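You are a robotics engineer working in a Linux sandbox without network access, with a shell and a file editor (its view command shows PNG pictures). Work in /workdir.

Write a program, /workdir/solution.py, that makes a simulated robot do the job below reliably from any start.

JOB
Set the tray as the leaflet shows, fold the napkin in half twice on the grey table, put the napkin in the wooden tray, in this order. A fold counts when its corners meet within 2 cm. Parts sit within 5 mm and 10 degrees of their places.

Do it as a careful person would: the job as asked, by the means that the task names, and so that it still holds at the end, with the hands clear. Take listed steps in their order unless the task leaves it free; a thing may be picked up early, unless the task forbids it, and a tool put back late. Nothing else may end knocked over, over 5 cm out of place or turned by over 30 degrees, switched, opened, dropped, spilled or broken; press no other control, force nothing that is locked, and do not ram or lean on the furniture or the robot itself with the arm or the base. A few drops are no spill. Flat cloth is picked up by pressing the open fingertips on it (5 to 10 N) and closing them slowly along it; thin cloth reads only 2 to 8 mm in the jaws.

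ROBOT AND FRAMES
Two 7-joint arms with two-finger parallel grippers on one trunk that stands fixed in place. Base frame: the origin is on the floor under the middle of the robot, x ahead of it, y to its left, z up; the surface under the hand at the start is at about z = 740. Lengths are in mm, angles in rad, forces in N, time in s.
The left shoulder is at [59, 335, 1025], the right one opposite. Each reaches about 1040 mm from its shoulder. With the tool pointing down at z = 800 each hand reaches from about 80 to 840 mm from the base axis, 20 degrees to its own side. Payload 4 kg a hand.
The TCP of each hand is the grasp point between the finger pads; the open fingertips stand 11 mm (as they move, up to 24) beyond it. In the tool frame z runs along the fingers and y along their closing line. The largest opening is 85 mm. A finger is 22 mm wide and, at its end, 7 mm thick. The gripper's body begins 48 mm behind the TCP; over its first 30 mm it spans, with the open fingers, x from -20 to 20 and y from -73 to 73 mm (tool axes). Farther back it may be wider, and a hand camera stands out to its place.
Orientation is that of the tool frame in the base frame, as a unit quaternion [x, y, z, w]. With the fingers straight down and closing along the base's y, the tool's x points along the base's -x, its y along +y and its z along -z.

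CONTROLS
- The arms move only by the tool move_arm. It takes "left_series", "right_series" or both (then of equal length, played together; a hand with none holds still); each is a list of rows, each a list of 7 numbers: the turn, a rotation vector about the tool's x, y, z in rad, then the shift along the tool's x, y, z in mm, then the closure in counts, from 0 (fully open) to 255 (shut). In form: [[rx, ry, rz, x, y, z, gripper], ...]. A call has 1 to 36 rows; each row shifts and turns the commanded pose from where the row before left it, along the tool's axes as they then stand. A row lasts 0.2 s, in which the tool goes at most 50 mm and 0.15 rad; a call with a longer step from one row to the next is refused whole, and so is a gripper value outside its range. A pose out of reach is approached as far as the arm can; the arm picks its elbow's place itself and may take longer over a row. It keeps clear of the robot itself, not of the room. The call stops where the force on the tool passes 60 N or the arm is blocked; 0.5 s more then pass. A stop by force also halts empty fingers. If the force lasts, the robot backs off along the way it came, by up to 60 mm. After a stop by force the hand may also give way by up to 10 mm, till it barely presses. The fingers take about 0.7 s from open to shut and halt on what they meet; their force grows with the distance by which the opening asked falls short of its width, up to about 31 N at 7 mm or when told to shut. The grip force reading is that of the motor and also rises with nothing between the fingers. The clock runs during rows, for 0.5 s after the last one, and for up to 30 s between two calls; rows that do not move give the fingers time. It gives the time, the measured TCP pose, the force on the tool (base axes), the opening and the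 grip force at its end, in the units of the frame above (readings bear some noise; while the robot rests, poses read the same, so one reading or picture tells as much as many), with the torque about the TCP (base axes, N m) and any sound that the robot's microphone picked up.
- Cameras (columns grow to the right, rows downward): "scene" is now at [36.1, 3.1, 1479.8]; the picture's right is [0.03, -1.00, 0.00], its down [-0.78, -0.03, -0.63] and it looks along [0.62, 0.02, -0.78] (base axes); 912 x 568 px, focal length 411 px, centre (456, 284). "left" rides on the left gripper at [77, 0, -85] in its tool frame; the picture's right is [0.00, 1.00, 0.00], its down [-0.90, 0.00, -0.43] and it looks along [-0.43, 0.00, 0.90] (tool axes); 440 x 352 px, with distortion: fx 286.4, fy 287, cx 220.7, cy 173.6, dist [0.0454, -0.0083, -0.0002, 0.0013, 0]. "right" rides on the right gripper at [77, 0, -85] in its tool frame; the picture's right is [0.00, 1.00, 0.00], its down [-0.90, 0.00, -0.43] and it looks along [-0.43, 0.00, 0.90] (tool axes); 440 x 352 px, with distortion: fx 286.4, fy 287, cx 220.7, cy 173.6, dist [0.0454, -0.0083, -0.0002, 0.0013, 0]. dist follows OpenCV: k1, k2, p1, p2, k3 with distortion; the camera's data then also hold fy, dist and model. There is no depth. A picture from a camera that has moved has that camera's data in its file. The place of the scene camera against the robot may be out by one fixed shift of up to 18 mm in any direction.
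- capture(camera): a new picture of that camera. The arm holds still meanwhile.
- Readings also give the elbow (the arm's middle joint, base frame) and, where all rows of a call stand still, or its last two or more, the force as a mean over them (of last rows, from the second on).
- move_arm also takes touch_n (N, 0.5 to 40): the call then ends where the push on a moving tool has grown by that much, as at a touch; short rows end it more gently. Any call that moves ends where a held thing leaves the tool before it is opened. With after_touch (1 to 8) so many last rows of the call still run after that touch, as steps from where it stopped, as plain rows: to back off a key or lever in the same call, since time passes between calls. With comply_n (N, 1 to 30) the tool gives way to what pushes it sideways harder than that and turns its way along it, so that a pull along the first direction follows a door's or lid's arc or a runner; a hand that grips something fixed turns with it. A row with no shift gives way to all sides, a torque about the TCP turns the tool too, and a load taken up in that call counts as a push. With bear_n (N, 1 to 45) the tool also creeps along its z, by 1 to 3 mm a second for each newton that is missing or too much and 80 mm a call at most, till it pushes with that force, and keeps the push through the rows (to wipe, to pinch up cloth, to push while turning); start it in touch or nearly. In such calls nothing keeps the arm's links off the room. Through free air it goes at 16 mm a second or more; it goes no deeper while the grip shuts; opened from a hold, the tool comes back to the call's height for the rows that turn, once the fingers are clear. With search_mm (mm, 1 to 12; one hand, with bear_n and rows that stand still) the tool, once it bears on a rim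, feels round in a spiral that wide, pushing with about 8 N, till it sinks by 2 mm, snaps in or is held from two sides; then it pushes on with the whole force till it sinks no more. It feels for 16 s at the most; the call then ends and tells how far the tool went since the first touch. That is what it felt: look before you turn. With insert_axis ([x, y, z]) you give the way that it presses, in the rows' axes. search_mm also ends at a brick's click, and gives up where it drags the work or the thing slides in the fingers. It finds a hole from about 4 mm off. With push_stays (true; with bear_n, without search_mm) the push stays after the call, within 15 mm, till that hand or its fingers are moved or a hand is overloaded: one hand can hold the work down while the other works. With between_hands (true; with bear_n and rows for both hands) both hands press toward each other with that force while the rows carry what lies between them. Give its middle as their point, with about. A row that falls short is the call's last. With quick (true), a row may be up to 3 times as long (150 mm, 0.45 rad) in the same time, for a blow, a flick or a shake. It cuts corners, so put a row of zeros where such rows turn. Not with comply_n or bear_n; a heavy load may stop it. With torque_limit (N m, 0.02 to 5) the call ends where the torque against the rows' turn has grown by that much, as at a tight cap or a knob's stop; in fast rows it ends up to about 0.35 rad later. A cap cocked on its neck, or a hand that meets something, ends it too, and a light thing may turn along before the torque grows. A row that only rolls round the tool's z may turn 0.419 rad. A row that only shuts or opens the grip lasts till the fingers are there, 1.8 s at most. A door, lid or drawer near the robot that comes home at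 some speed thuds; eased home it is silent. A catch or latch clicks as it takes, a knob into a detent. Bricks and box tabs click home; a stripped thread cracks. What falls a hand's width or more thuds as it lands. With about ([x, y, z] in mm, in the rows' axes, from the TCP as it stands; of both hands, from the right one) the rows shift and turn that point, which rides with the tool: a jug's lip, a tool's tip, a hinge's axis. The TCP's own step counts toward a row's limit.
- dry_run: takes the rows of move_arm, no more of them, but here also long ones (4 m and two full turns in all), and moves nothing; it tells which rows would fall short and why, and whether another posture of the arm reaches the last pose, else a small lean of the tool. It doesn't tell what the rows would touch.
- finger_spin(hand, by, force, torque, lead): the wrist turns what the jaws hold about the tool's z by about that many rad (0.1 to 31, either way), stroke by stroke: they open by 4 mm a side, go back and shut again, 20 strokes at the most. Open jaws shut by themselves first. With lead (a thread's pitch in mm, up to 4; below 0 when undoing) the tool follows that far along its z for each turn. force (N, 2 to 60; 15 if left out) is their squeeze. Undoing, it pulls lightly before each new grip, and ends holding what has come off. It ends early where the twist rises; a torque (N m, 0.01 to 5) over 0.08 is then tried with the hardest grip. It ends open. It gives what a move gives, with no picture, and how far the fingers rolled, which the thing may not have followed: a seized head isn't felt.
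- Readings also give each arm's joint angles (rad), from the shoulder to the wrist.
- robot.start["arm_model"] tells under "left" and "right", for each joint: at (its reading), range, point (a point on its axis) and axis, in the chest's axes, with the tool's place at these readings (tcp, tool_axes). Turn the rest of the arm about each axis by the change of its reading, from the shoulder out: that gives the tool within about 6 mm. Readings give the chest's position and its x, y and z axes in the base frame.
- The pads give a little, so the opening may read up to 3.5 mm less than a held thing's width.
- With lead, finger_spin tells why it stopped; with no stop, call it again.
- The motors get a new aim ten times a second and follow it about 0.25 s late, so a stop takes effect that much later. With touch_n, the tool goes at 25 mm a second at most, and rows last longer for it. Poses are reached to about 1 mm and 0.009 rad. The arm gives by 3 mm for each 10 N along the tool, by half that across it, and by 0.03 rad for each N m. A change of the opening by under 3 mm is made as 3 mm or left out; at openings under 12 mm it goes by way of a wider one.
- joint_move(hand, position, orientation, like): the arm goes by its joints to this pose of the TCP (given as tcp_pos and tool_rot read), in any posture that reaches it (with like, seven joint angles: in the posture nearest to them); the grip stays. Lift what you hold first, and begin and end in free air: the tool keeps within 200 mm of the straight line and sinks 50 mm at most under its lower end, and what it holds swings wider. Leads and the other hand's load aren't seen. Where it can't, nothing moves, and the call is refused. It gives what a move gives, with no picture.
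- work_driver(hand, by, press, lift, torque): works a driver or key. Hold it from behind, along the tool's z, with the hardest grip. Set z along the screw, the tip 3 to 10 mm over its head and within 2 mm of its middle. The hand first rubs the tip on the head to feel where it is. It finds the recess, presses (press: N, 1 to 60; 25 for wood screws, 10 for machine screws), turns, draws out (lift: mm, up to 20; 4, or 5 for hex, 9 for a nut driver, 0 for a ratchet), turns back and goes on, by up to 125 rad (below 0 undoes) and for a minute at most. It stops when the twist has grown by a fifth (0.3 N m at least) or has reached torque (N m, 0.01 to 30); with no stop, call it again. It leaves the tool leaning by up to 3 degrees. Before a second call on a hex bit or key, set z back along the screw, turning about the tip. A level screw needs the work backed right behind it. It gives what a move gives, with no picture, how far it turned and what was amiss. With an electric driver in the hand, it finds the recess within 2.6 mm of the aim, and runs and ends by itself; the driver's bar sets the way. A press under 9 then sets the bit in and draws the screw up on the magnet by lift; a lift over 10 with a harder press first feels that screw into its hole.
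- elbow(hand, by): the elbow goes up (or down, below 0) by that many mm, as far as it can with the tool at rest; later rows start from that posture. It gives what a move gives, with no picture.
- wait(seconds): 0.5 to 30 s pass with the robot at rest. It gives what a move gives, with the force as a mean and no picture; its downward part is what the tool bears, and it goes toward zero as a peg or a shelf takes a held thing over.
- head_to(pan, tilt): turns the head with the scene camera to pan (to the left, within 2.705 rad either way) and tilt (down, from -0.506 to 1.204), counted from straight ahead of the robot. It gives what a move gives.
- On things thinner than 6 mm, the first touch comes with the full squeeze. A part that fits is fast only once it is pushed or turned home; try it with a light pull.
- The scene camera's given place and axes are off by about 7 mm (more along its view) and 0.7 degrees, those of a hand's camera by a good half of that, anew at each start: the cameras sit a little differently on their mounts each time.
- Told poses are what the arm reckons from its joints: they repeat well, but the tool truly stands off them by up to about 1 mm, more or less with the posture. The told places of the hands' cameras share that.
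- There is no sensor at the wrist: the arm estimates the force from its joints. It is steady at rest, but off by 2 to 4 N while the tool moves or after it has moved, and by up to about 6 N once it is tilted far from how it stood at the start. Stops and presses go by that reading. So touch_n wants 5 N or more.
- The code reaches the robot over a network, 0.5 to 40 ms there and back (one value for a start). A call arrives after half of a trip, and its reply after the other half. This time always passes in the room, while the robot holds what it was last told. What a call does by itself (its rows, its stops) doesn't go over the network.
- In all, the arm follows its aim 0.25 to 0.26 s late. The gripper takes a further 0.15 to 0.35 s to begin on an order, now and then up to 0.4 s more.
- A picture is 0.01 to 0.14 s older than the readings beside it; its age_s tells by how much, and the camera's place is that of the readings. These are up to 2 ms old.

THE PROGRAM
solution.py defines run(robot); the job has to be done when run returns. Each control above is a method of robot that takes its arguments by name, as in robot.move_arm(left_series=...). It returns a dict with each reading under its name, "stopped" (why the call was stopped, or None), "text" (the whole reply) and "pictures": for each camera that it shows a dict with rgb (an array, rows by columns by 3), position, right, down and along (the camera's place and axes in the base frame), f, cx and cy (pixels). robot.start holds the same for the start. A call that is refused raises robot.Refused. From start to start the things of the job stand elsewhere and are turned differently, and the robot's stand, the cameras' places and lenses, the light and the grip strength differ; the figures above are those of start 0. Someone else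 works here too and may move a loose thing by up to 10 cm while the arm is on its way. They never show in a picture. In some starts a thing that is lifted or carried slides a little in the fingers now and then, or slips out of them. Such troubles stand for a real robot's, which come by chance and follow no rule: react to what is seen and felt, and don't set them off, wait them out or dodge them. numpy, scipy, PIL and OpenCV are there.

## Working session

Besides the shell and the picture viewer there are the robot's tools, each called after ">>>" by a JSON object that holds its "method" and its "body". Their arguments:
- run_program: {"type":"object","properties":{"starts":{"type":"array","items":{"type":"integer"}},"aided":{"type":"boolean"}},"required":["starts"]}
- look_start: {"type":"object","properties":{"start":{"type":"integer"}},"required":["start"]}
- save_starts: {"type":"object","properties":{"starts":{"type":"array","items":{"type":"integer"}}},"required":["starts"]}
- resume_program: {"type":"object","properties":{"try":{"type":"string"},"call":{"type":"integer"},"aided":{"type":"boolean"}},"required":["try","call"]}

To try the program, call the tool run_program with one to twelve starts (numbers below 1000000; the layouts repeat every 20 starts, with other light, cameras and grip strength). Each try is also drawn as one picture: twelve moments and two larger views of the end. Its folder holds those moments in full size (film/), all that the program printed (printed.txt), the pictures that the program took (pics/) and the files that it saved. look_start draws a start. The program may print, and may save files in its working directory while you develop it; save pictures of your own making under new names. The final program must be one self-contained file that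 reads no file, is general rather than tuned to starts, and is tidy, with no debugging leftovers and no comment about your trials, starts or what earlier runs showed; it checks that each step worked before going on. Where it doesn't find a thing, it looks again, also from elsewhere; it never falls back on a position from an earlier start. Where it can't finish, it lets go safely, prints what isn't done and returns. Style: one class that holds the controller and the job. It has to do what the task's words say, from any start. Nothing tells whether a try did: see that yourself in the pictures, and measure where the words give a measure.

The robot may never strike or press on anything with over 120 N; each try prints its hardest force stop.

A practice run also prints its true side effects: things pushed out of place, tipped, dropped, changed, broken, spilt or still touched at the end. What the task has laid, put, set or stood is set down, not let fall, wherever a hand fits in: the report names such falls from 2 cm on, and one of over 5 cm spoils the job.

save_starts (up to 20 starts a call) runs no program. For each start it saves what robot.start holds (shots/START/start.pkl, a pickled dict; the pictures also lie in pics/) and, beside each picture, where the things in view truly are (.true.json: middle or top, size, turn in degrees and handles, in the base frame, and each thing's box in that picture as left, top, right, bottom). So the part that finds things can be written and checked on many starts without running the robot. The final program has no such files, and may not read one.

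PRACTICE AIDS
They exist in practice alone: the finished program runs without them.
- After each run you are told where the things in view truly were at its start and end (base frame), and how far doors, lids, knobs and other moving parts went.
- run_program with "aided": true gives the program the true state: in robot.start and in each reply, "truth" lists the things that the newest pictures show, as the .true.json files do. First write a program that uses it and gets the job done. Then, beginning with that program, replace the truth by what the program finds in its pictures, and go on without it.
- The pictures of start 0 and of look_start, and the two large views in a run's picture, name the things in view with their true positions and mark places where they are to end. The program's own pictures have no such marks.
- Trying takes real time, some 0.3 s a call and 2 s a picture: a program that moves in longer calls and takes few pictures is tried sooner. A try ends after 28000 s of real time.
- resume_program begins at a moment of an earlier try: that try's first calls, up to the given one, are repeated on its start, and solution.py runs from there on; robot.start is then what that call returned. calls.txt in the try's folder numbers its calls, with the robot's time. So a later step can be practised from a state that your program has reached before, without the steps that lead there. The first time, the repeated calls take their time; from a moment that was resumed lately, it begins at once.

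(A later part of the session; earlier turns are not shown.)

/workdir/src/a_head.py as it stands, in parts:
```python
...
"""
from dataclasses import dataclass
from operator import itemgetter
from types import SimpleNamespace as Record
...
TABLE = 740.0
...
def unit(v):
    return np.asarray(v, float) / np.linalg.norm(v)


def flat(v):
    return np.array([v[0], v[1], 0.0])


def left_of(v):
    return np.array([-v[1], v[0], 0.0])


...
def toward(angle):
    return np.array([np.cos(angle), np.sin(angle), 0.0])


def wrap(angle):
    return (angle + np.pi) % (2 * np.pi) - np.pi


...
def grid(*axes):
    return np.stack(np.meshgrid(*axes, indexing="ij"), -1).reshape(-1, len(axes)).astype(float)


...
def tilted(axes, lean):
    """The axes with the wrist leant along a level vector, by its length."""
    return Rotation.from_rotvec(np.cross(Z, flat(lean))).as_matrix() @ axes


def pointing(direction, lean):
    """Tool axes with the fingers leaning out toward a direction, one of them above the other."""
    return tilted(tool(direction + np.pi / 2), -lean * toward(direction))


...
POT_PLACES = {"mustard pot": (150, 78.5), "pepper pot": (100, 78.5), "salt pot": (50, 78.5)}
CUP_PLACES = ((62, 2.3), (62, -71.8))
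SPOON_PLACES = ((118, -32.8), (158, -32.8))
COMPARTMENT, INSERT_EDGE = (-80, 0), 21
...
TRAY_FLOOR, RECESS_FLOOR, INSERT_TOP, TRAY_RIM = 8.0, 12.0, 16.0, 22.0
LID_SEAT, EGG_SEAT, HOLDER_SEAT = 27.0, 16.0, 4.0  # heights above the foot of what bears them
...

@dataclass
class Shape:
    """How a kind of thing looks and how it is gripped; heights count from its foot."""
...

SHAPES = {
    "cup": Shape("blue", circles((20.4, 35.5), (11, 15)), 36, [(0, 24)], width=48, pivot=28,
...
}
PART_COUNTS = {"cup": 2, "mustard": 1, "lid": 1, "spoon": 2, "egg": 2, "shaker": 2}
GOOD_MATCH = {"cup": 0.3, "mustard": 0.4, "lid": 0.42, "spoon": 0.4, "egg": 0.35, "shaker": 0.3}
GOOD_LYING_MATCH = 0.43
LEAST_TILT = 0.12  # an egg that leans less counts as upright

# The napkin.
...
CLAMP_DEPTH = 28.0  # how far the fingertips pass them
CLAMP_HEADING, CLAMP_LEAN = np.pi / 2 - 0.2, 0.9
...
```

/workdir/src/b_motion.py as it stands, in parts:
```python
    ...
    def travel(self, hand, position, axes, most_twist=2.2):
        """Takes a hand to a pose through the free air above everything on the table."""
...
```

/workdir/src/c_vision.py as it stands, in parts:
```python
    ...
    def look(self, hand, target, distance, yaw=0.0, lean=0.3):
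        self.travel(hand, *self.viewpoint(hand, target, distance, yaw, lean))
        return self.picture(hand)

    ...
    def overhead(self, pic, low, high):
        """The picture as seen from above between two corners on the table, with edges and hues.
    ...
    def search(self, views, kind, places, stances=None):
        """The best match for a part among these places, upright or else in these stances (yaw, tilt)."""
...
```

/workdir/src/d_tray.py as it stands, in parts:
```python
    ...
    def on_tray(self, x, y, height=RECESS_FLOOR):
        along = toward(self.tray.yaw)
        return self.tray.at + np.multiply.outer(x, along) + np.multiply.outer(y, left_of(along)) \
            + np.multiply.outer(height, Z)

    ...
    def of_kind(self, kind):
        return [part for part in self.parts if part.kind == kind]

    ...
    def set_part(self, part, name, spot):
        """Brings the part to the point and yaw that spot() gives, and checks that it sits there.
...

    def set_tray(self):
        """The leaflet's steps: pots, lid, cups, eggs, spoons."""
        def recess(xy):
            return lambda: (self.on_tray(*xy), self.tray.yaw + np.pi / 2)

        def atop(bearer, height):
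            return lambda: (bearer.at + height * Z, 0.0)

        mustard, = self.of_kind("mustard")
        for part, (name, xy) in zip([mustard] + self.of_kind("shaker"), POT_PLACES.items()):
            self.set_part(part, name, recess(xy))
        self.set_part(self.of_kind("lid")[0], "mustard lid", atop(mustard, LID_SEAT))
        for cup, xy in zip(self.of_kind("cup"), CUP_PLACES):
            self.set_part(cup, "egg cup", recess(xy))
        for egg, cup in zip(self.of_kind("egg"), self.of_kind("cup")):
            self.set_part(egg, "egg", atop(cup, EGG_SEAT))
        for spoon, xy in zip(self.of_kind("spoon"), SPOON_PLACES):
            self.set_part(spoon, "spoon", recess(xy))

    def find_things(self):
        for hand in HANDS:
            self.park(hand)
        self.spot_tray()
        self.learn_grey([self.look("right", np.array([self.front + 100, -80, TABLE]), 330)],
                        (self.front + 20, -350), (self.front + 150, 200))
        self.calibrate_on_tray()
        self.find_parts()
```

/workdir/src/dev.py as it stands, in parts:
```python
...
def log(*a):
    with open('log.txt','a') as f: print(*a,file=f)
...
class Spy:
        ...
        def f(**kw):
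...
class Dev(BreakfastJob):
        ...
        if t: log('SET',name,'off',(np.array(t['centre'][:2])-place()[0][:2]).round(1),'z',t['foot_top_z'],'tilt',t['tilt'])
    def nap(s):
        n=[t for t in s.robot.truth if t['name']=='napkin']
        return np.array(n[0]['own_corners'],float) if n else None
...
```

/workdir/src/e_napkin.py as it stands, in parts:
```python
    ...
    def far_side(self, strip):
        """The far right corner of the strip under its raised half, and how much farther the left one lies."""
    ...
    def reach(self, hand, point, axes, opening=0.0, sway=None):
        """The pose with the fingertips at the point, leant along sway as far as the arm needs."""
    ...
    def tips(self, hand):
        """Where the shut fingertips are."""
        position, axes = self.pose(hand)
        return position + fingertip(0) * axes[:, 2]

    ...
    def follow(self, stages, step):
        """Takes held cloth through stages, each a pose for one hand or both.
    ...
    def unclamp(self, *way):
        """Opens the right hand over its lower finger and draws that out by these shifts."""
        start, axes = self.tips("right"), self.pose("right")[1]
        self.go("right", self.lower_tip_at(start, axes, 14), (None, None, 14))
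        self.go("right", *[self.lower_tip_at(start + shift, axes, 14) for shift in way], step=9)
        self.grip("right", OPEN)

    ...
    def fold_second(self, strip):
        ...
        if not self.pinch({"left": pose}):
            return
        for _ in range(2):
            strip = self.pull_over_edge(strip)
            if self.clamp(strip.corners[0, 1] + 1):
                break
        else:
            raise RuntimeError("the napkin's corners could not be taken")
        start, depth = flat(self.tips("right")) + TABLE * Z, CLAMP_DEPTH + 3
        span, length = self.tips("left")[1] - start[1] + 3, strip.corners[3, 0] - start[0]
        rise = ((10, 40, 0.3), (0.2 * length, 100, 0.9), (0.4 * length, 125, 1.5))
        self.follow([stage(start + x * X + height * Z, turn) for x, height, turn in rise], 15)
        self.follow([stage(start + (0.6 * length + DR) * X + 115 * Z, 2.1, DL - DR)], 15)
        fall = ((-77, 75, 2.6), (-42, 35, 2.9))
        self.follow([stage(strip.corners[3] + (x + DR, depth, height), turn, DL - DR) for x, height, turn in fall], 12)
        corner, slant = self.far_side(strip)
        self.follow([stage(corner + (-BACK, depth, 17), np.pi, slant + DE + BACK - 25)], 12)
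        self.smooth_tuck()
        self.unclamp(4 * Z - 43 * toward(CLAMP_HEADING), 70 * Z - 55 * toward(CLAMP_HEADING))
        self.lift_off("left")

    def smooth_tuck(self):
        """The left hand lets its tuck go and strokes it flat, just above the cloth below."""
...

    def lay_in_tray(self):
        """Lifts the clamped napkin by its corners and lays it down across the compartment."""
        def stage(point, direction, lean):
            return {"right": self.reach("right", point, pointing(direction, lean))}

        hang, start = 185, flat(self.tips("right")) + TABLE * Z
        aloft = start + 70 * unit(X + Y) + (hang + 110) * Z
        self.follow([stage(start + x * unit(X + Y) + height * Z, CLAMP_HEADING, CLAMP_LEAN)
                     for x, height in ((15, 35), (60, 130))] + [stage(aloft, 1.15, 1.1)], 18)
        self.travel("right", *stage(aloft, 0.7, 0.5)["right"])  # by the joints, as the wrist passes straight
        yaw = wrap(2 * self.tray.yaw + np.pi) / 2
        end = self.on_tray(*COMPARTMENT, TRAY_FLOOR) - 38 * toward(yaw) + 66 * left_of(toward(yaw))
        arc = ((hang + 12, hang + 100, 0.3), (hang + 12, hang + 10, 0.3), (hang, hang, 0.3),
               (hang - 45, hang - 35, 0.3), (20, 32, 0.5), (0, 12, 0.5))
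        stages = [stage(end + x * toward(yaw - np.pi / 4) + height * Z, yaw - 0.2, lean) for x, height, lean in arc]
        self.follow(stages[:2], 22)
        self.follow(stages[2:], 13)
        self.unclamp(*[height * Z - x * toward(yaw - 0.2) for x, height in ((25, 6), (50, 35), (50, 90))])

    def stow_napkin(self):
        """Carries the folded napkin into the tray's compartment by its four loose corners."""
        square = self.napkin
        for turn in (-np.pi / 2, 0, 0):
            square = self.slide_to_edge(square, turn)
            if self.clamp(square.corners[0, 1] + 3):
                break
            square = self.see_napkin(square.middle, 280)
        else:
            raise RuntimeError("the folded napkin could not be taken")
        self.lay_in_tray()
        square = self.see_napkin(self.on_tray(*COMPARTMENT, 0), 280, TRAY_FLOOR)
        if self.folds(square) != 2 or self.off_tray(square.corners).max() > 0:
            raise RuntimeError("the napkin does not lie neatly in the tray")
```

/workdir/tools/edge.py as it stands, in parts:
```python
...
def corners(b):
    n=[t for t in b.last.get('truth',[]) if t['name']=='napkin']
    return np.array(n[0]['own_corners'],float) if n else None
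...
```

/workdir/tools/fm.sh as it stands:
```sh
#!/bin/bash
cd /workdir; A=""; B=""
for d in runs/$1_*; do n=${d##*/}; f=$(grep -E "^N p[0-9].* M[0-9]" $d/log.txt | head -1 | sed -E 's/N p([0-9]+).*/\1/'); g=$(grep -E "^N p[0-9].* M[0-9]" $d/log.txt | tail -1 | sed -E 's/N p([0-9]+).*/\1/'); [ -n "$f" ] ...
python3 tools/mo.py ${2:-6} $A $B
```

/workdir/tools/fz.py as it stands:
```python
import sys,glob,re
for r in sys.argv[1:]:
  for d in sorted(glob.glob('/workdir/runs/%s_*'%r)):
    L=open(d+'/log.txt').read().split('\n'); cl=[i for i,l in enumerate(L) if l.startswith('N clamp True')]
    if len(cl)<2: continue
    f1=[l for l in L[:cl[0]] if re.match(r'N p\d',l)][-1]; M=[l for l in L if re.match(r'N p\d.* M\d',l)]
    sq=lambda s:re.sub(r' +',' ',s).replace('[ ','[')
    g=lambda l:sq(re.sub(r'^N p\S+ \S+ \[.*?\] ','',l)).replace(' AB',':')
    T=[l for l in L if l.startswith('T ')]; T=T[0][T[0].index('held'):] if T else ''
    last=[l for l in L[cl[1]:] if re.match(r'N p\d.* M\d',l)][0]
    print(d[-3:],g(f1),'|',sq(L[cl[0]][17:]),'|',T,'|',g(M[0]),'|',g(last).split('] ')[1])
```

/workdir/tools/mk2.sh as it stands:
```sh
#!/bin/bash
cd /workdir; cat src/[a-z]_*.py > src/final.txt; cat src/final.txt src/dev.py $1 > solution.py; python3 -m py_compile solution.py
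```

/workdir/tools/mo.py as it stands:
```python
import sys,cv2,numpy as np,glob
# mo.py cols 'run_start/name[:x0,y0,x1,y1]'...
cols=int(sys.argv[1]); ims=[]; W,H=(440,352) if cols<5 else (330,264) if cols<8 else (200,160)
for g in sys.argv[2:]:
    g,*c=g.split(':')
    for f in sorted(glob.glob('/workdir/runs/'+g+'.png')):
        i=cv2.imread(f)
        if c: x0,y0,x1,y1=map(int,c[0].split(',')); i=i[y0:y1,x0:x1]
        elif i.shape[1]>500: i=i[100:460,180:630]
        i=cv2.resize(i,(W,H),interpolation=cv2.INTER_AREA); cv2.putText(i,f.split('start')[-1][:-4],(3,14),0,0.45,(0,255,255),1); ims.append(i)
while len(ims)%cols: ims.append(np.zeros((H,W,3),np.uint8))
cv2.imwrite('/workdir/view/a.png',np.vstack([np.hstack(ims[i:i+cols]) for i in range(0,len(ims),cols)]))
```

>>> {"method": "run_program", "body": {"starts": [220,221,222,223,224,225,226,227,228,229,230,231], "aided": true}}

```text
start 220: the program ran to its end; ended at 314 s after 131 calls; force stops 0; side effects: none; picture: runs/057_start220/film.png
truly, at the start (base frame, mm): breakfast tray middle [717.0, -252.0, 751.0], turned 100.0 degrees; egg cup middle [463.0, -140.0, 758.0], turned 90.0 degrees; boiled egg middle [499.0, 12.0, 772.0], turned 90.0 degrees; egg cup middle [531.0, -153.0, 758.0], turned 90.0 degrees; boiled egg middle [499.0, -62.0, 772.0], turned 90.0 degrees; egg spoon middle [493.0, -227.0, 748.0], turned -84.0 degrees; egg spoon middle [472.0, -289.0, 748.0], turned 102.0 degrees; salt pot middle [469.0, -373.0, 768.0], turned -24.0 degrees; pepper pot middle [415.0, -359.0, 768.0], turned 13.0 degrees; mustard pot middle [536.0, -370.0, 757.0], turned -4.0 degrees; mustard lid middle [480.0, 159.0, 754.0], turned 70.0 degrees; napkin middle [710.0,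 268.0, 740.0], its own corners [[528.0, 395.0, 741.0], [582.0, 97.0, 741.0], [882.0, 146.0, 741.0], [827.0, 444.0, 741.0]], 100% lying open; grey table top [747.0, 34.0, 740.0], turned 90.0 degrees; wooden tray top [731.0, -330.0, 748.0], turned 100.0 degrees; pulp holder middle [499.0, -25.0, 749.0], turned 90.0 degrees
truly, at the end (base frame, mm): breakfast tray middle [717.0, -252.0, 751.0], turned 100.0 degrees; boiled egg middle [776.0, -180.0, 780.0], turned 50.0 degrees; boiled egg middle [499.0, -62.0, 772.0], turned 90.0 degrees; mustard lid middle [697.0, -118.0, 772.0], turned 19.0 degrees; napkin middle [723.0, -326.0, 751.0], its own corners [[639.0, -263.0, 750.0], [637.0, -265.0, 749.0], [648.0, -270.0, 749.0], [648.0, -270.0, 749.0]], 27% lying open; grey table top [747.0, 34.0, 740.0], turned 90.0 degrees

start 221: the program ran to its end; ended at 329 s after 135 calls; force stops 0; side effects: none; picture: runs/057_start221/film.png
truly, at the start (base frame, mm): breakfast tray middle [617.0, -150.0, 751.0], turned -84.0 degrees; egg cup middle [313.0, -157.0, 758.0], turned -180.0 degrees; boiled egg middle [379.0, 13.0, 772.0], turned 82.0 degrees; egg cup middle [415.0, -150.0, 758.0], turned -52.0 degrees; boiled egg middle [375.0, 215.0, 768.0], turned -179.0 degrees; egg spoon middle [311.0, -405.0, 748.0], turned 0.0 degrees; egg spoon middle [369.0, -254.0, 748.0], turned 90.0 degrees; salt pot middle [442.0, -372.0, 768.0], turned -102.0 degrees; pepper pot middle [362.0, -354.0, 768.0], turned 79.0 degrees; mustard pot middle [426.0, -319.0, 757.0], turned 95.0 degrees; mustard lid middle [357.0, 143.0, 754.0], turned -23.0 degrees; napkin middle [594.0, 258.0, 740.0], its own corners [[428.0, 405.0, 741.0], [447.0,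 103.0, 741.0], [750.0, 117.0, 741.0], [731.0, 418.0, 741.0]], 100% lying open; grey table top [647.0, 34.0, 740.0], turned 90.0 degrees; wooden tray top [608.0, -70.0, 748.0], turned -84.0 degrees; pulp holder middle [374.0, -24.0, 749.0], turned 82.0 degrees
truly, at the end (base frame, mm): breakfast tray middle [617.0, -150.0, 751.0], turned -84.0 degrees; boiled egg middle [625.0, -212.0, 780.0], turned 35.0 degrees; boiled egg middle [557.0, -218.0, 780.0], turned 121.0 degrees; mustard lid middle [633.0, -283.0, 772.0], turned -79.0 degrees; napkin middle [594.0, -81.0, 751.0], its own corners [[522.0, 0.0, 749.0], [526.0, -2.0, 749.0], [539.0, -2.0, 749.0], [544.0, -1.0, 749.0]], 27% lying open; grey table top [647.0, 34.0, 740.0], turned 90.0 degrees; wooden tray top [608.0, -70.0, 748.0], turned -84.0 degrees

start 222: the program ran to its end; ended at 359 s after 146 calls; force stops 0; side effects: none; picture: runs/057_start222/film.png
truly, at the start (base frame, mm): breakfast tray middle [723.0, -246.0, 751.0], turned 87.0 degrees; egg cup middle [459.0, -159.0, 758.0], turned 90.0 degrees; boiled egg middle [490.0, -4.0, 772.0], turned 68.0 degrees; egg cup middle [531.0, -153.0, 758.0], turned 90.0 degrees; boiled egg middle [662.0, 8.0, 768.0], turned 123.0 degrees; egg spoon middle [497.0, -217.0, 748.0], turned -89.0 degrees; egg spoon middle [479.0, -279.0, 748.0], turned -95.0 degrees; salt pot middle [550.0, -377.0, 768.0], turned 169.0 degrees; pepper pot middle [434.0, -357.0, 768.0], turned 46.0 degrees; mustard pot middle [491.0, -345.0, 757.0], turned 95.0 degrees; mustard lid middle [473.0, 147.0, 754.0], turned 60.0 degrees; napkin middle [712.0, 258.0, 740.0], its own corners [[587.0, 441.0, 741.0], [533.0, 143.0, 741.0],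 [830.0, 83.0, 741.0], [885.0, 381.0, 741.0]], 100% lying open; grey table top [747.0, 34.0, 740.0], turned 90.0 degrees; wooden tray top [719.0, -326.0, 748.0], turned 87.0 degrees; pulp holder middle [476.0, -38.0, 749.0], turned 68.0 degrees
truly, at the end (base frame, mm): breakfast tray middle [723.0, -246.0, 751.0], turned 87.0 degrees; egg cup middle [459.0, -159.0, 758.0], turned 90.0 degrees; boiled egg middle [799.0, -188.0, 780.0], turned 31.0 degrees; egg cup middle [531.0, -153.0, 758.0], turned 90.0 degrees; boiled egg middle [725.0, -185.0, 780.0], turned 94.0 degrees; egg spoon middle [497.0, -217.0, 748.0], turned -89.0 degrees; mustard lid middle [733.0, -113.0, 772.0], turned 12.0 degrees; napkin middle [701.0, -324.0, 751.0], its own corners [[636.0, -241.0, 749.0], [635.0, -244.0, 749.0], [648.0, -244.0, 749.0], [652.0, -244.0, 749.0]], 27% lying open; grey table top [747.0, 34.0, 740.0], turned 90.0 degrees

start 223: the program ran to its end; ended at 311 s after 132 calls; force stops 0; side effects: none; picture: runs/057_start223/film.png
truly, at the start (base frame, mm): breakfast tray middle [603.0, -129.0, 751.0], turned -91.0 degrees; egg cup middle [537.0, -404.0, 758.0], turned 169.0 degrees; boiled egg middle [355.0, 156.0, 768.0], turned 179.0 degrees; egg cup middle [406.0, -152.0, 758.0], turned 102.0 degrees; boiled egg middle [369.0, -68.0, 772.0], turned 92.0 degrees; egg spoon middle [354.0, -217.0, 748.0], turned 82.0 degrees; egg spoon middle [395.0, -265.0, 748.0], turned -88.0 degrees; salt pot middle [369.0, -375.0, 768.0], turned -112.0 degrees; pepper pot middle [370.0, -316.0, 768.0], turned -131.0 degrees; mustard pot middle [435.0, -346.0, 757.0], turned -53.0 degrees; mustard lid middle [302.0, 86.0, 754.0],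 turned -159.0 degrees; napkin middle [601.0, 273.0, 740.0], its own corners [[424.0, 407.0, 741.0], [466.0, 108.0, 741.0], [768.0, 144.0, 741.0], [726.0, 443.0, 741.0]], 100% lying open; grey table top [647.0, 34.0, 740.0], turned 90.0 degrees; wooden tray top [604.0, -49.0, 748.0], turned -91.0 degrees; pulp holder middle [368.0, -31.0, 749.0], turned 92.0 degrees; breakfast leaflet middle [853.0, -161.0, 873.0], turned -87.0 degrees
truly, at the end (base frame, mm): breakfast tray middle [603.0, -130.0, 751.0], turned -91.0 degrees; napkin middle [591.0, -45.0, 751.0], its own corners [[533.0, 36.0, 751.0], [532.0, 34.0, 750.0], [531.0, 35.0, 749.0], [535.0, 37.0, 749.0]], 27% lying open; grey table top [647.0, 34.0, 740.0], turned 90.0 degrees; wooden tray top [604.0, -50.0, 748.0], turned -91.0 degrees

start 224: the program ran to its end; ended at 316 s after 125 calls; force stops 0; side effects: none; picture: runs/057_start224/film.png
truly, at the start (base frame, mm): breakfast tray middle [572.0, -165.0, 751.0], turned -84.0 degrees; egg cup middle [310.0, -127.0, 758.0], turned 23.0 degrees; boiled egg middle [369.0, 46.0, 772.0], turned 89.0 degrees; egg cup middle [399.0, -145.0, 758.0], turned 91.0 degrees; boiled egg middle [289.0, 62.0, 768.0], turned -154.0 degrees; egg spoon middle [369.0, -223.0, 748.0], turned -90.0 degrees; egg spoon middle [355.0, -280.0, 748.0], turned -89.0 degrees; salt pot middle [351.0, -337.0, 768.0], turned 45.0 degrees; pepper pot middle [273.0, -414.0, 768.0], turned 68.0 degrees; mustard pot middle [371.0, -397.0, 757.0], turned 17.0 degrees; mustard lid middle [305.0, 192.0, 754.0], turned 4.0 degrees; napkin middle [570.0, 256.0, 740.0], its own corners [[405.0, 405.0, 741.0], [421.0, 103.0, 741.0], [725.0, 113.0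, 741.0], [709.0, 415.0, 741.0]], 100% lying open; grey table top [597.0, 34.0, 740.0], turned 90.0 degrees; wooden tray top [564.0, -86.0, 748.0], turned -84.0 degrees; breakfast leaflet middle [828.0, -180.0, 873.0], turned -91.0 degrees; pulp holder middle [368.0, 9.0, 749.0], turned 89.0 degrees
truly, at the end (base frame, mm): breakfast tray middle [572.0, -165.0, 751.0], turned -84.0 degrees; boiled egg middle [582.0, -227.0, 780.0], turned 38.0 degrees; napkin middle [546.0, -81.0, 752.0], its own corners [[471.0, -9.0, 749.0], [468.0, -13.0, 749.0], [480.0, -12.0, 749.0], [484.0, -11.0, 749.0]], 27% lying open; grey table top [597.0, 34.0, 740.0], turned 90.0 degrees; wooden tray top [564.0, -86.0, 748.0], turned -84.0 degrees

start 225: the program ran to its end; ended at 338 s after 141 calls; force stops 0; side effects: none; picture: runs/057_start225/film.png
truly, at the start (base frame, mm): breakfast tray middle [644.0, -90.0, 751.0], turned 87.0 degrees; egg cup middle [410.0, -52.0, 758.0], turned 84.0 degrees; boiled egg middle [449.0, 97.0, 772.0], turned 69.0 degrees; egg cup middle [481.0, -54.0, 758.0], turned 90.0 degrees; boiled egg middle [412.0, 276.0, 768.0], turned -155.0 degrees; egg spoon middle [445.0, -116.0, 748.0], turned -92.0 degrees; egg spoon middle [436.0, -166.0, 748.0], turned -96.0 degrees; salt pot middle [449.0, -222.0, 768.0], turned 5.0 degrees; pepper pot middle [387.0, -270.0, 768.0], turned -178.0 degrees; mustard pot middle [452.0, -294.0, 757.0], turned -106.0 degrees; mustard lid middle [411.0, 200.0, 754.0], turned -10.0 degrees; napkin middle [635.0, 379.0, 740.0], its own corners [[461.0, 516.0, 741.0], [497.0, 216.0, 741.0], [799.0, 247.0, 741.0], [763.0, 547.0, 741.0]], 100% lying open; grey table top [697.0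, 134.0, 740.0], turned 90.0 degrees; wooden tray top [640.0, -170.0, 748.0], turned 87.0 degrees; pulp holder middle [436.0, 62.0, 749.0], turned 69.0 degrees
truly, at the end (base frame, mm): breakfast tray middle [644.0, -90.0, 751.0], turned 87.0 degrees; boiled egg middle [721.0, -30.0, 780.0], turned 20.0 degrees; boiled egg middle [647.0, -27.0, 780.0], turned 145.0 degrees; mustard lid middle [652.0, 44.0, 772.0], turned -67.0 degrees; napkin middle [629.0, -162.0, 752.0], its own corners [[561.0, -86.0, 750.0], [560.0, -88.0, 749.0], [566.0, -88.0, 749.0], [569.0, -87.0, 749.0]], 26% lying open; grey table top [697.0, 134.0, 740.0], turned 90.0 degrees

start 226: the program ran to its end; ended at 305 s after 132 calls; force stops 0; side effects: none; picture: runs/057_start226/film.png
truly, at the start (base frame, mm): breakfast tray middle [580.0, -93.0, 751.0], turned 93.0 degrees; egg cup middle [398.0, -15.0, 758.0], turned 114.0 degrees; boiled egg middle [313.0, 108.0, 772.0], turned 85.0 degrees; egg cup middle [374.0, -98.0, 758.0], turned 99.0 degrees; boiled egg middle [306.0, 34.0, 772.0], turned 85.0 degrees; egg spoon middle [320.0, -165.0, 748.0], turned -84.0 degrees; egg spoon middle [323.0, -381.0, 748.0], turned 171.0 degrees; salt pot middle [334.0, -277.0, 768.0], turned -170.0 degrees; pepper pot middle [419.0, -210.0, 768.0], turned -90.0 degrees; mustard pot middle [393.0, -312.0, 757.0], turned 60.0 degrees; mustard lid middle [308.0, 180.0, 754.0], turned -77.0 degrees; napkin middle [512.0, 347.0, 740.0], its own corners [[354.0, 503.0, 741.0], [357.0, 200.0, 741.0], [660.0, 198.0, 741.0], [657.0, 500.0, 741.0]], 100% lying open; grey table top [597.0, 84.0, 740.0], turned 90.0 degrees; wooden tray top [584.0, -173.0, 748.0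], turned 93.0 degrees; pulp holder middle [309.0, 71.0, 749.0], turned 85.0 degrees; breakfast leaflet middle [827.0, -97.0, 873.0], turned -92.0 degrees
truly, at the end (base frame, mm): breakfast tray middle [580.0, -93.0, 751.0], turned 93.0 degrees; egg cup middle [398.0, -15.0, 758.0], turned 114.0 degrees; napkin middle [576.0, -168.0, 751.0], its own corners [[504.0, -95.0, 751.0], [502.0, -96.0, 751.0], [507.0, -101.0, 749.0], [509.0, -101.0, 749.0]], 26% lying open; grey table top [597.0, 84.0, 740.0], turned 90.0 degrees

start 227: the program ran to its end; ended at 312 s after 132 calls; force stops 0; side effects: none; picture: runs/057_start227/film.png
truly, at the start (base frame, mm): breakfast tray middle [738.0, -137.0, 751.0], turned -88.0 degrees; egg cup middle [564.0, -81.0, 758.0], turned 61.0 degrees; boiled egg middle [480.0, 39.0, 772.0], turned 93.0 degrees; egg cup middle [471.0, -121.0, 758.0], turned 69.0 degrees; boiled egg middle [484.0, -35.0, 772.0], turned 93.0 degrees; egg spoon middle [493.0, -193.0, 748.0], turned -94.0 degrees; egg spoon middle [516.0, -247.0, 748.0], turned -89.0 degrees; salt pot middle [565.0, -369.0, 768.0], turned -133.0 degrees; pepper pot middle [497.0, -316.0, 768.0], turned 82.0 degrees; mustard pot middle [500.0, -376.0, 757.0], turned -2.0 degrees; mustard lid middle [459.0, 127.0, 754.0], turned -15.0 degrees; napkin middle [715.0, 256.0, 740.0], its own corners [[585.0, 436.0, 741.0], [538.0, 137.0, 741.0], [838.0, 84.0, 741.0], [884.0, 383.0, 741.0]], 100% lying open; grey table top [747.0, 34.0, 740.0], turned 90.0 degrees; wooden tray top [736.0, -57.0, 748.0], turned -88.0 degrees; pulp holder middle [482.0, 2.0, 749.0], turned 93.0 degrees
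truly, at the end (base frame, mm): breakfast tray middle [738.0, -137.0, 751.0], turned -88.0 degrees; egg cup middle [564.0, -81.0, 758.0], turned 61.0 degrees; boiled egg middle [741.0, -197.0, 780.0], turned 47.0 degrees; boiled egg middle [484.0, -35.0, 772.0], turned 93.0 degrees; mustard lid middle [744.0, -273.0, 772.0], turned -66.0 degrees; napkin middle [725.0, -56.0, 751.0], its own corners [[654.0, 17.0, 751.0], [655.0, 16.0, 750.0], [657.0, 16.0, 749.0], [660.0, 17.0, 749.0]], 26% lying open; wooden tray top [736.0, -57.0, 748.0], turned -88.0 degrees

start 228: the program ran to its end; ended at 339 s after 147 calls; force stops 0; side effects: none; picture: runs/057_start228/film.png
truly, at the start (base frame, mm): breakfast tray middle [635.0, -83.0, 751.0], turned -87.0 degrees; egg cup middle [359.0, -103.0, 758.0], turned 90.0 degrees; boiled egg middle [372.0, 47.0, 772.0], turned 110.0 degrees; egg cup middle [437.0, -108.0, 758.0], turned 85.0 degrees; boiled egg middle [397.0, -23.0, 772.0], turned 110.0 degrees; egg spoon middle [410.0, -165.0, 748.0], turned -93.0 degrees; egg spoon middle [346.0, -247.0, 748.0], turned 22.0 degrees; salt pot middle [433.0, -264.0, 768.0], turned 97.0 degrees; pepper pot middle [520.0, -342.0, 768.0], turned -120.0 degrees; mustard pot middle [360.0, -338.0, 757.0], turned -166.0 degrees; mustard lid middle [342.0, 256.0, 754.0], turned -36.0 degrees; napkin middle [562.0, 340.0, 740.0], its own corners [[389.0, 479.0, 741.0], [422.0, 179.0, 741.0], [725.0, 207.0, 741.0], [691.0, 507.0, 741.0]], 100% lying open; grey table top [647.0, 84.0, 740.0], turned 90.0 degrees; wooden tray top [630.0, -3.0, 748.0], turned -87.0 degrees; pulp holder middle [385.0, 12.0, 749.0], turned 110.0 degrees; breakfast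 leaflet middle [876.0, -116.0, 873.0], turned -90.0 degrees
truly, at the end (base frame, mm): breakfast tray middle [635.0, -83.0, 751.0], turned -87.0 degrees; boiled egg middle [641.0, -131.0, 775.0], turned 58.0 degrees; boiled egg middle [395.0, -23.0, 772.0], turned 114.0 degrees; napkin middle [619.0, -6.0, 752.0], its own corners [[551.0, 70.0, 751.0], [552.0, 68.0, 751.0], [549.0, 69.0, 750.0], [553.0, 68.0, 749.0]], 27% lying open; grey table top [647.0, 84.0, 740.0], turned 90.0 degrees; wooden tray top [630.0, -3.0, 748.0], turned -87.0 degrees

start 229: the program ran to its end; ended at 308 s after 134 calls; force stops 0; side effects: none; picture: runs/057_start229/film.png
truly, at the start (base frame, mm): breakfast tray middle [732.0, -154.0, 751.0], turned -92.0 degrees; egg cup middle [449.0, -113.0, 758.0], turned -99.0 degrees; boiled egg middle [538.0, 18.0, 772.0], turned 93.0 degrees; egg cup middle [558.0, -134.0, 758.0], turned 99.0 degrees; boiled egg middle [543.0, -56.0, 772.0], turned 93.0 degrees; egg spoon middle [519.0, -205.0, 748.0], turned -99.0 degrees; egg spoon middle [494.0, -260.0, 748.0], turned -90.0 degrees; salt pot middle [466.0, -349.0, 768.0], turned -73.0 degrees; pepper pot middle [473.0, -405.0, 768.0], turned -174.0 degrees; mustard pot middle [570.0, -339.0, 757.0], turned -60.0 degrees; mustard lid middle [474.0, 97.0, 754.0], turned -102.0 degrees; napkin middle [697.0, 264.0, 740.0], its own corners [[605.0, 465.0, 741.0], [501.0, 181.0, 741.0], [784.0, 71.0, 741.0], [888.0, 355.0, 741.0]], 100% lying open; grey table top [747.0, 34.0, 740.0], turned 90.0 degrees; wooden tray top [735.0, -74.0, 748.0], turned -92.0 degrees; pulp holder middle [540.0, -19.0, 749.0], turned 93.0 degrees
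truly, at the end (base frame, mm): breakfast tray middle [732.0, -154.0, 751.0], turned -92.0 degrees; egg cup middle [449.0, -113.0, 758.0], turned -99.0 degrees; boiled egg middle [732.0, -217.0, 780.0], turned 56.0 degrees; egg cup middle [558.0, -134.0, 758.0], turned 99.0 degrees; boiled egg middle [543.0, -56.0, 772.0], turned 93.0 degrees; egg spoon middle [519.0, -205.0, 748.0], turned -99.0 degrees; mustard lid middle [729.0, -289.0, 772.0], turned -148.0 degrees; napkin middle [731.0, -72.0, 752.0], its own corners [[662.0, 9.0, 749.0], [665.0, 9.0, 749.0], [674.0, 2.0, 749.0], [678.0, 1.0, 749.0]], 27% lying open; grey table top [747.0, 34.0, 740.0], turned 90.0 degrees

start 230: the program ran to its end; ended at 311 s after 131 calls; force stops 0; side effects: none; picture: runs/057_start230/film.png
truly, at the start (base frame, mm): breakfast tray middle [565.0, -252.0, 751.0], turned -87.0 degrees; egg cup middle [305.0, -129.0, 758.0], turned 85.0 degrees; boiled egg middle [323.0, 38.0, 772.0], turned 117.0 degrees; egg cup middle [389.0, -147.0, 758.0], turned 82.0 degrees; boiled egg middle [357.0, -28.0, 772.0], turned 117.0 degrees; egg spoon middle [323.0, -211.0, 748.0], turned -97.0 degrees; egg spoon middle [324.0, -263.0, 748.0], turned -89.0 degrees; salt pot middle [266.0, -346.0, 768.0], turned 148.0 degrees; pepper pot middle [339.0, -336.0, 768.0], turned -153.0 degrees; mustard pot middle [394.0, -398.0, 757.0], turned 138.0 degrees; mustard lid middle [491.0, 25.0, 754.0], turned -176.0 degrees; napkin middle [532.0, 280.0, 740.0], its own corners [[361.0, 422.0, 741.0], [390.0, 121.0, 741.0], [693.0, 144.0, 741.0], [664.0, 445.0, 741.0]], 100% lying open; grey table top [597.0, 34.0, 740.0], turned 90.0 degrees; wooden tray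 top [561.0, -172.0, 748.0], turned -87.0 degrees; pulp holder middle [340.0, 5.0, 749.0], turned 117.0 degrees; breakfast leaflet middle [830.0, -83.0, 873.0], turned -91.0 degrees
truly, at the end (base frame, mm): breakfast tray middle [565.0, -252.0, 751.0], turned -87.0 degrees; mustard lid middle [575.0, -387.0, 772.0], turned 135.0 degrees; napkin middle [550.0, -170.0, 751.0], its own corners [[483.0, -92.0, 751.0], [482.0, -92.0, 750.0], [480.0, -99.0, 749.0], [484.0, -100.0, 749.0]], 27% lying open; grey table top [597.0, 34.0, 740.0], turned 90.0 degrees

start 231: the program ran to its end; ended at 299 s after 120 calls; force stops 0; side effects: none; picture: runs/057_start231/film.png
truly, at the start (base frame, mm): breakfast tray middle [612.0, -140.0, 751.0], turned -97.0 degrees; egg cup middle [347.0, -126.0, 758.0], turned 89.0 degrees; boiled egg middle [404.0, 36.0, 772.0], turned 81.0 degrees; egg cup middle [426.0, -120.0, 758.0], turned 74.0 degrees; boiled egg middle [392.0, -37.0, 772.0], turned 81.0 degrees; egg spoon middle [368.0, -216.0, 748.0], turned -96.0 degrees; egg spoon middle [399.0, -262.0, 748.0], turned -92.0 degrees; salt pot middle [415.0, -379.0, 768.0], turned -39.0 degrees; pepper pot middle [329.0, -402.0, 768.0], turned 175.0 degrees; mustard pot middle [341.0, -324.0, 757.0], turned -32.0 degrees; mustard lid middle [350.0, 147.0, 754.0], turned -135.0 degrees; napkin middle [577.0, 242.0, 740.0], its own corners [[417.0, 396.0, 741.0], [424.0, 93.0, 741.0], [727.0, 94.0, 741.0], [721.0, 397.0, 741.0]], 100% lying open; grey table top [647.0, 34.0, 740.0], turned 90.0 degrees; wooden tray top [621.0, -60.0, 748.0], turned -97.0 degrees; pulp holder middle [398.0, 0.0, 749.0], turned 81.0 degrees; breakfast leaflet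 middle [870.0, -178.0, 873.0], turned -90.0 degrees
truly, at the end (base frame, mm): breakfast tray middle [612.0, -140.0, 751.0], turned -97.0 degrees; boiled egg middle [609.0, -202.0, 780.0], turned 34.0 degrees; egg cup middle [426.0, -120.0, 758.0], turned 74.0 degrees; boiled egg middle [392.0, -37.0, 772.0], turned 81.0 degrees; napkin middle [613.0, -55.0, 752.0], its own corners [[555.0, 28.0, 751.0], [556.0, 26.0, 750.0], [558.0, 31.0, 750.0], [562.0, 30.0, 749.0]], 27% lying open; grey table top [647.0, 34.0, 740.0], turned 90.0 degrees; wooden tray top [621.0, -61.0, 748.0], turned -97.0 degrees
```

```bash
cd /workdir; python3 tools/cz.py 057 | sort -k3,3; python3 tools/fz.py 057 | cut -d'|' -f1,3,4 | sed -E 's/^([0-9]+) .*m[0-9],[0-9] /\1/'; grep -h MOVED runs/057_start228/log.txt | cut -c1-170 | tail -4; tools/fm.sh 057 8
```

```text
[10.74  0.8  -0.88] 1.3
mean [11.9  0.7  5.4  0.4 11.7 -3.1  5.1  1.5 11.2 -7.1  1.9  3.4] 
sd [4.  5.1 3.4 4.3 4.3 4.7 3.1 5.2 5.6 5.9 3.8 5.9]
057 221 11 5 1 M12 a -5,  3 c -2 | M20 a-13,  2 c -4 | M22 a-17, -1 c -3
057 223 11 5 1 M 7 a  2,  1 c  8 | M 5 a  1,  2 c 10 | M 4 a  0, -1 c 14
057 225 11 5 1 M20 a 12,  7 c  0 | M10 a -4,  4 c  4 | M 9 a -7,  0 c  3
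057 227 11 5 1 M 7 a -2,  3 c  3 | M 8 a -2,  3 c  5 | M 6 a -4,  0 c  8
057 229 11 5 1 M14 a -7,  8 c -3 | M19 a-10,  9 c -2 | M18 a-13,  7 c -4
057 231 11 5 1 M 6 a  0, -1 c  6 | M 8 a -3,  0 c  8 | M 8 a -4, -4 c 11
057 220 18 5 1 M14 a -5, 10 c -4 | M15 a -7,  9 c -4 | M12 a -9,  8 c -1
057 222 18 5 1 M15 a  5,  5 c -3 | M12 a -3,  5 c -3 | M17 a-15,  0 c  0
057 224 18 5 1 M14 a  5,  6 c -4 | M 9 a  4,  5 c -2 | M16 a-12,  1 c -1
057 226 18 5 1 M11 a -1,  8 c -2 | M11 a -3,  7 c -2 | M 9 a -5,  6 c  0
057 228 18 5 1 M 8 a  2,  5 c  8 | M 9 a  2,  5 c  9 | M 4 a  0,  1 c 12
057 230 18 5 1 M14 a  2, 10 c -2 | M15 a  1, 10 c  0 | M 8 a  0,  8 c  2
220| held -26,4,38 L6,2 | -0.09 [147 150 159 156] M13:4,-10 
221| held -10,8,34 L-1,-2 | -0.05 [146 150 161 152] M12:4,-3 
222| held -15,8,36 L0,-2 | -0.09 [141 151 160 151] M14:-6,-4 
223| held -13,12,36 L2,-6 | -0.19 [154 152 167 152] M7:-2,-1 
224| held -21,5,36 L5,-1 | -0.01 [139 150 160 153] M14:-6,-6 
225| held -26,3,36 L14,2 | 0.01 [146 148 163 154] M19:-12,-7 
226| held -24,6,34 L2,-1 | -0.17 [142 151 161 154] M11:0,-8 
227| held -10,10,36 L-2,-4 | -0.20 [153 150 165 151] M7:2,-4 
228| held -13,8,36 L-6,-4 | -0.22 [155 152 164 154] M8:-3,-4 
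229| held -22,6,36 L8,-1 | -0.36 [149 153 161 156] M14:4,-10 
230| held -29,6,35 L10,0 | -0.11 [150 146 164 157] M14:-3,-10 
231| held -6,15,36 L-4,-9 | -0.26 [152 151 166 154] M5:0,2 
  [11] MOVED boiled egg [[362.0, 44.0, 771.0], [395.0, -24.0, 772.0]] -> [361.  44. 871.] tcp [357.  39. 883.]
  [12] MOVED boiled egg [[361.0, 44.0, 871.0], [395.0, -23.0, 772.0]] -> [ 641. -132.  776.] tcp [ 634. -143.  890.]
  [17] MOVED mustard lid [[342.0, 256.0, 754.0]] -> [343. 256. 854.] tcp [339. 249. 876.]
  [18] MOVED mustard lid [[343.0, 256.0, 854.0]] -> [ 640. -218.  772.] tcp [ 632. -219.  896.]
```

View /workdir/view/a.png

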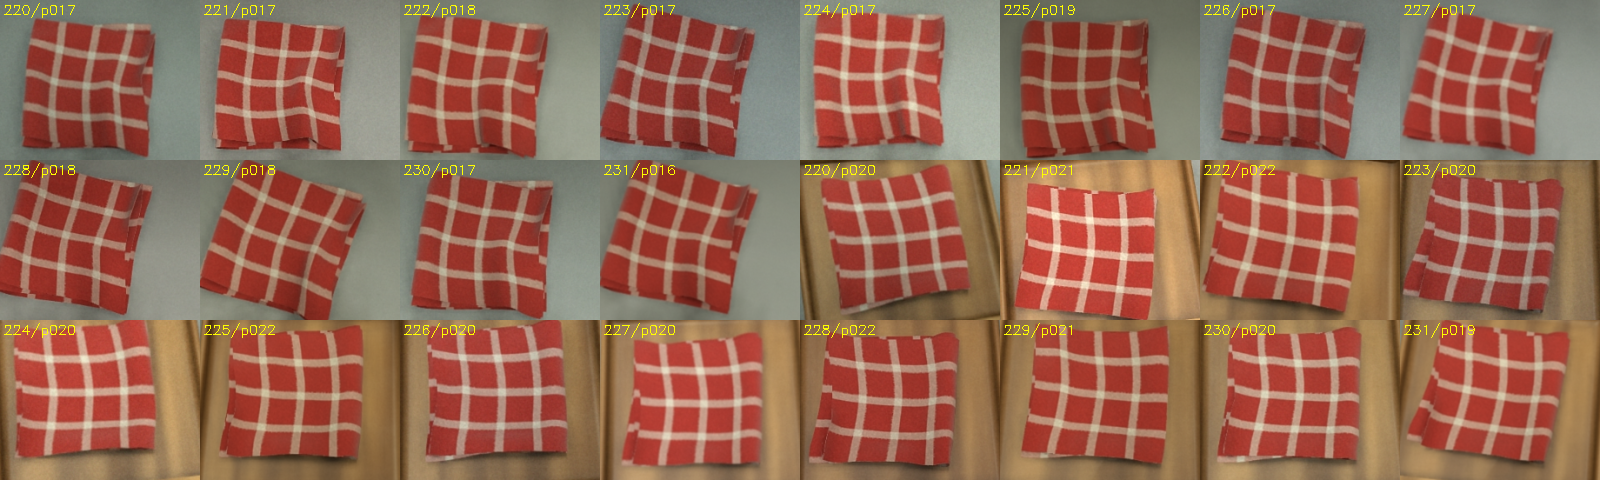

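```bash
cd /workdir; python3 - <<'E'
p='src/e_napkin.py'; s=open(p).read()
old=s[s.index("        start, depth = flat(self.tips"):s.index("        self.smooth_tuck()")]
new='''        start, depth = flat(self.tips("right")) + TABLE * Z, CLAMP_DEPTH + 5
        span, length = self.tips("left")[1] - start[1] + 3, strip.corners[3, 0] - start[0]
        rise = ((0.03, 40, 0.3, 0), (0.2, 100, 0.9, 0), (0.4, 125, 1.5, 0), (0.57, 115, 2.1, 10))
        self.follow([stage(start + share * length * X + height * Z, turn, lead) for share, height, turn, lead in rise], 15)
        fall = ((-85, 75, 2.6), (-50, 35, 2.9))
        self.follow([stage(strip.corners[3] + (x, depth, height), turn, 10) for x, height, turn in fall], 12)
        corner, slant = self.far_side(strip)
        self.follow([stage(corner + (-24, depth, 18), np.pi, slant - 1)], 12)
'''
s=s.replace(old,new)
old=s[s.index("    def lay_in_tray(self):"):s.index("    def stow_napkin")]
new='''    def lay_in_tray(self):
        """Lifts the clamped napkin so that it hangs flat from its corners, and lays it down across the compartment."""
        def stage(point, direction, dip, skew=0.0):
            axes = tilted(pointing(direction, np.pi / 2), dip * toward(direction + skew))
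            return {"right": self.reach("right", point, axes)}

        hang, start = 185, flat(self.tips("right")) + TABLE * Z
        aloft = start + 70 * unit(X + Y) + (hang + 110) * Z
        self.follow([stage(start + x * unit(X + Y) + height * Z, CLAMP_HEADING, np.pi / 2 - CLAMP_LEAN)
                     for x, height in ((15, 35), (60, 130))] + [stage(aloft, 1.15, 0.47)], 18)
        self.travel("right", *stage(aloft, 0.2, 1.5, -0.6)["right"])  # by the joints, as the wrist passes straight
        yaw = wrap(2 * self.tray.yaw + np.pi) / 2
        end = self.on_tray(*COMPARTMENT, TRAY_FLOOR) - 37 * toward(yaw) + 60 * left_of(toward(yaw))
        arc = ((hang + 17, hang + 100, 1.45, -0.6), (hang + 17, hang + 10, 1.45, -0.6), (hang + 5, hang, 1.45, -0.6),
               (hang - 40, hang - 35, 1.45, -0.6), (64, 67, 1.3, -0.6), (28, 32, 1.1, -0.3), (0, 12, 1.07, 0))
        stages = [stage(end + x * toward(yaw - 0.85) + height * Z, yaw - 0.3, dip, skew) for x, height, dip, skew in arc]
        self.follow(stages[:2], 22)
        self.follow(stages[2:], 13)
        self.unclamp(*[height * Z - x * toward(yaw - 0.2) for x, height in ((25, 6), (50, 35), (50, 90))])

'''
s=s.replace(old,new); open(p,'w').write(s)

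p='src/a_head.py'; s=open(p).read()
old=s[s.index("@dataclass"):s.index("SHAPES = {")]
new='''def shape_of(hue, rims, height, discs, body=None, seam=None, spots=None, width=0.0, pivot=13.0, offset=0.0):
    """How a kind of thing looks and how it is gripped; heights count from its foot."""
    return Record(
        hue=hue, height=height,
        rims=rims,  # edges that show when it is upright
        discs=discs,  # x and radius of the discs that stand for it as an obstacle
        body=body,  # radius and height along the profile of a round thing
        seam=seam,  # those of a line round it that tells its ends apart
        spots=spots,  # points of any other thing that have its hue
        width=width,  # between the fingers
        pivot=pivot,  # height of the grip, which a tilt is taken to be about
        offset=offset,  # of the grip along its x
        sinking=pivot - width / 2)  # how much lower the pivot is when the thing lies on its side


'''
s=s.replace(old,new).replace("from dataclasses import dataclass\n","")
a=s.index("SHAPES = {"); b=s.index("PART_COUNTS")
blk=s[a:b].replace("Shape(","shape_of(").split('\n')
blk=[('   '+l if l.startswith('      ') else l) for l in blk]
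s=s[:a]+'\n'.join(blk)+s[b:]; open(p,'w').write(s)

p='src/d_tray.py'; s=open(p).read()
old=s[s.index("    def set_tray(self):"):s.index("    def find_things")]
new='''    def missing(self, steps):
        """Those of the steps whose part is meant to be on top but does not show there."""
        middle = self.on_tray(105, 0, INSERT_TOP)
        views = [self.overhead(self.look("right", middle, 290, yaw, 0.3), middle - 200, middle + 200)
                 for yaw in (-0.8, 0.8)]
        shifts = np.arange(-6, 7, 1.5)
        return [(part, name, spot) for part, name, spot in steps if part.kind not in ("mustard", "cup")
                and self.search(views, part.kind, spot()[0] + grid(shifts, shifts, [0])).score < STILL_THERE]

    def set_tray(self):
        """The leaflet's steps: pots, lid, cups, eggs, spoons. What goes astray meanwhile is set again."""
        def recess(xy):
            return lambda: (self.on_tray(*xy), self.tray.yaw + np.pi / 2)

        def atop(bearer, height):
            return lambda: (bearer.at + height * Z, 0.0)

        pots, cups = self.of_kind("mustard") + self.of_kind("shaker"), self.of_kind("cup")
        steps = ([(pot, name, recess(xy)) for pot, (name, xy) in zip(pots, POT_PLACES.items())]
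                 + [(lid, "mustard lid", atop(pots[0], LID_SEAT)) for lid in self.of_kind("lid")]
                 + [(cup, "egg cup", recess(xy)) for cup, xy in zip(cups, CUP_PLACES)]
                 + [(egg, "egg", atop(cup, EGG_SEAT)) for egg, cup in zip(self.of_kind("egg"), cups)]
                 + [(spoon, "spoon", recess(xy)) for spoon, xy in zip(self.of_kind("spoon"), SPOON_PLACES)])
        for step in steps:
            self.set_part(*step)
        for step in self.missing(steps):
            self.set_part(*step)

'''
s=s.replace(old,new); open(p,'w').write(s)
p='src/a_head.py'; s=open(p).read()
s=s.replace("GOOD_LYING_MATCH = 0.43\n","GOOD_LYING_MATCH = 0.43\nSTILL_THERE = 0.25  # least match of a part that has been set\n"); open(p,'w').write(s)
p='src/dev.py'; s=open(p).read()
s=s.replace("    def nap(s):","""    def missing(s,st):
        S=[]; o=s.search
        def se(*a): f=o(*a); S.append('%s %.2f'%(a[1],f.score)); return f
        s.search=se; r=super().missing(st); del s.search; log('CHECK p%d'%(s.robot.k-2),*S,[x[1] for x in r]); return r
    def nap(s):"""); open(p,'w').write(s)
E
tools/mk2.sh; sed -n '/^SHAPES/,/^PART_COUNTS/p' src/a_head.py; awk 'length>122' src/final.txt | wc -l; rm -rf bak/src_058; cp -r src bak/src_058; cat exp/t1.py
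```

```text
SHAPES = {
    "cup": shape_of("blue", circles((20.4, 35.5), (11, 15)), 36, [(0, 24)], width=48, pivot=28,
                    body=[(23, 35.5), (21, 0)]),
    "mustard": shape_of("red", circles((17.4, 33.5), (14.1, 33.5)), 34, [(0, 17.5)], width=35, pivot=25,
                        body=[(17, 34), (13, 0)]),
    "egg": shape_of("grey", circles(), 56, [(0, 21.5)], width=43, pivot=30,
                    body=[(2.5, 55.5), (7.5, 53.7), (12.1, 50.3), (16.1, 45.4), (19.2, 39.3), (21.1, 32.5),
                          (21.7, 25.3), (20.9, 18.9), (18.9, 13), (15.7, 7.8), (11.6, 3.7), (6.8, 0.9)]),
    "shaker": shape_of("grey", circles((11.1, 56)), 57, [(0, 15)], width=30, pivot=36,
                       body=[(10.8, 57.3), (14.3, 53.5), (15.2, 47), (13.4, 0)], seam=[(15, 44.3)]),
    "lid": shape_of("red", np.vstack([ring(0, 0, 17.3, 17.3, 8, 32), ring(0, 0, 7, 7, 21, 8)]), 28, [(0, 17.5)],
                    width=14, pivot=21, spots=circles((12, 10))),
    "spoon": shape_of("yellow", np.vstack([ring(37, 0, 15.5, 11, 6), box(-20.5, 0, 64, 12, 14)]), 16,
                      [(-45, 8), (-30, 8), (-15, 8), (3, 8), (37, 14)], width=12, offset=-8,
                      spots=box(-20.5, 0, 54, 4, 16)),
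    "holder": shape_of("grey", box(0, 0, 132, 60, 18, corner=10), 18, [(x, 33) for x in (-42, -14, 14, 42)],
                       spots=box(0, 0, 120, 50, 18, 30)),
    "tray": shape_of("wood", np.vstack([RECESSES[::3], box(0, 0, 380, 230, TRAY_RIM - 3, 20, 20)]), TRAY_RIM, [],
                     spots=box(0, 0, 320, 170, INSERT_TOP, 60, 20)),
}
PART_COUNTS = {"cup": 2, "mustard": 1, "lid": 1, "spoon": 2, "egg": 2, "shaker": 2}
1
_take=Dev.take; _set=Dev.set_part; RNG=np.random.default_rng(START)
def take(s,part,axes):
    h=_take(s,part,axes)
    if h is not None and not getattr(part,'dropped',0) and SHAPES[part.kind].body and (part.kind in('egg','shaker') or RNG.random()<0.5):
        part.dropped=1; p,R=s.pose('right'); a=RNG.uniform(0.5,0.8) if part.kind!='egg' else RNG.uniform(0.2,0.7)
        if part.kind in('cup','mustard'): a=1.0
        R2=R@Rotation.from_rotvec([0,a,0]).as_matrix()
        s.go('right',(p,R2),(p-40*Z,R2)); s.held=None; s.go('right',(None,None,SHAPES[part.kind].width+14),(None,None,None,3)); s.go('right',(p+20*Z,R),(None,None,0))
        log('  DROPPED')
    return h
def set_part(s,part,name,spot):
    if part.kind in('spoon','lid'): return
    try: _set(s,part,name,spot)
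    except RuntimeError as e: log('FAIL',e); s.grip('right',OPEN)
Dev.take=take; Dev.set_part=set_part
def main(s): s.find_things(); s.set_tray()
AWAY=False
```

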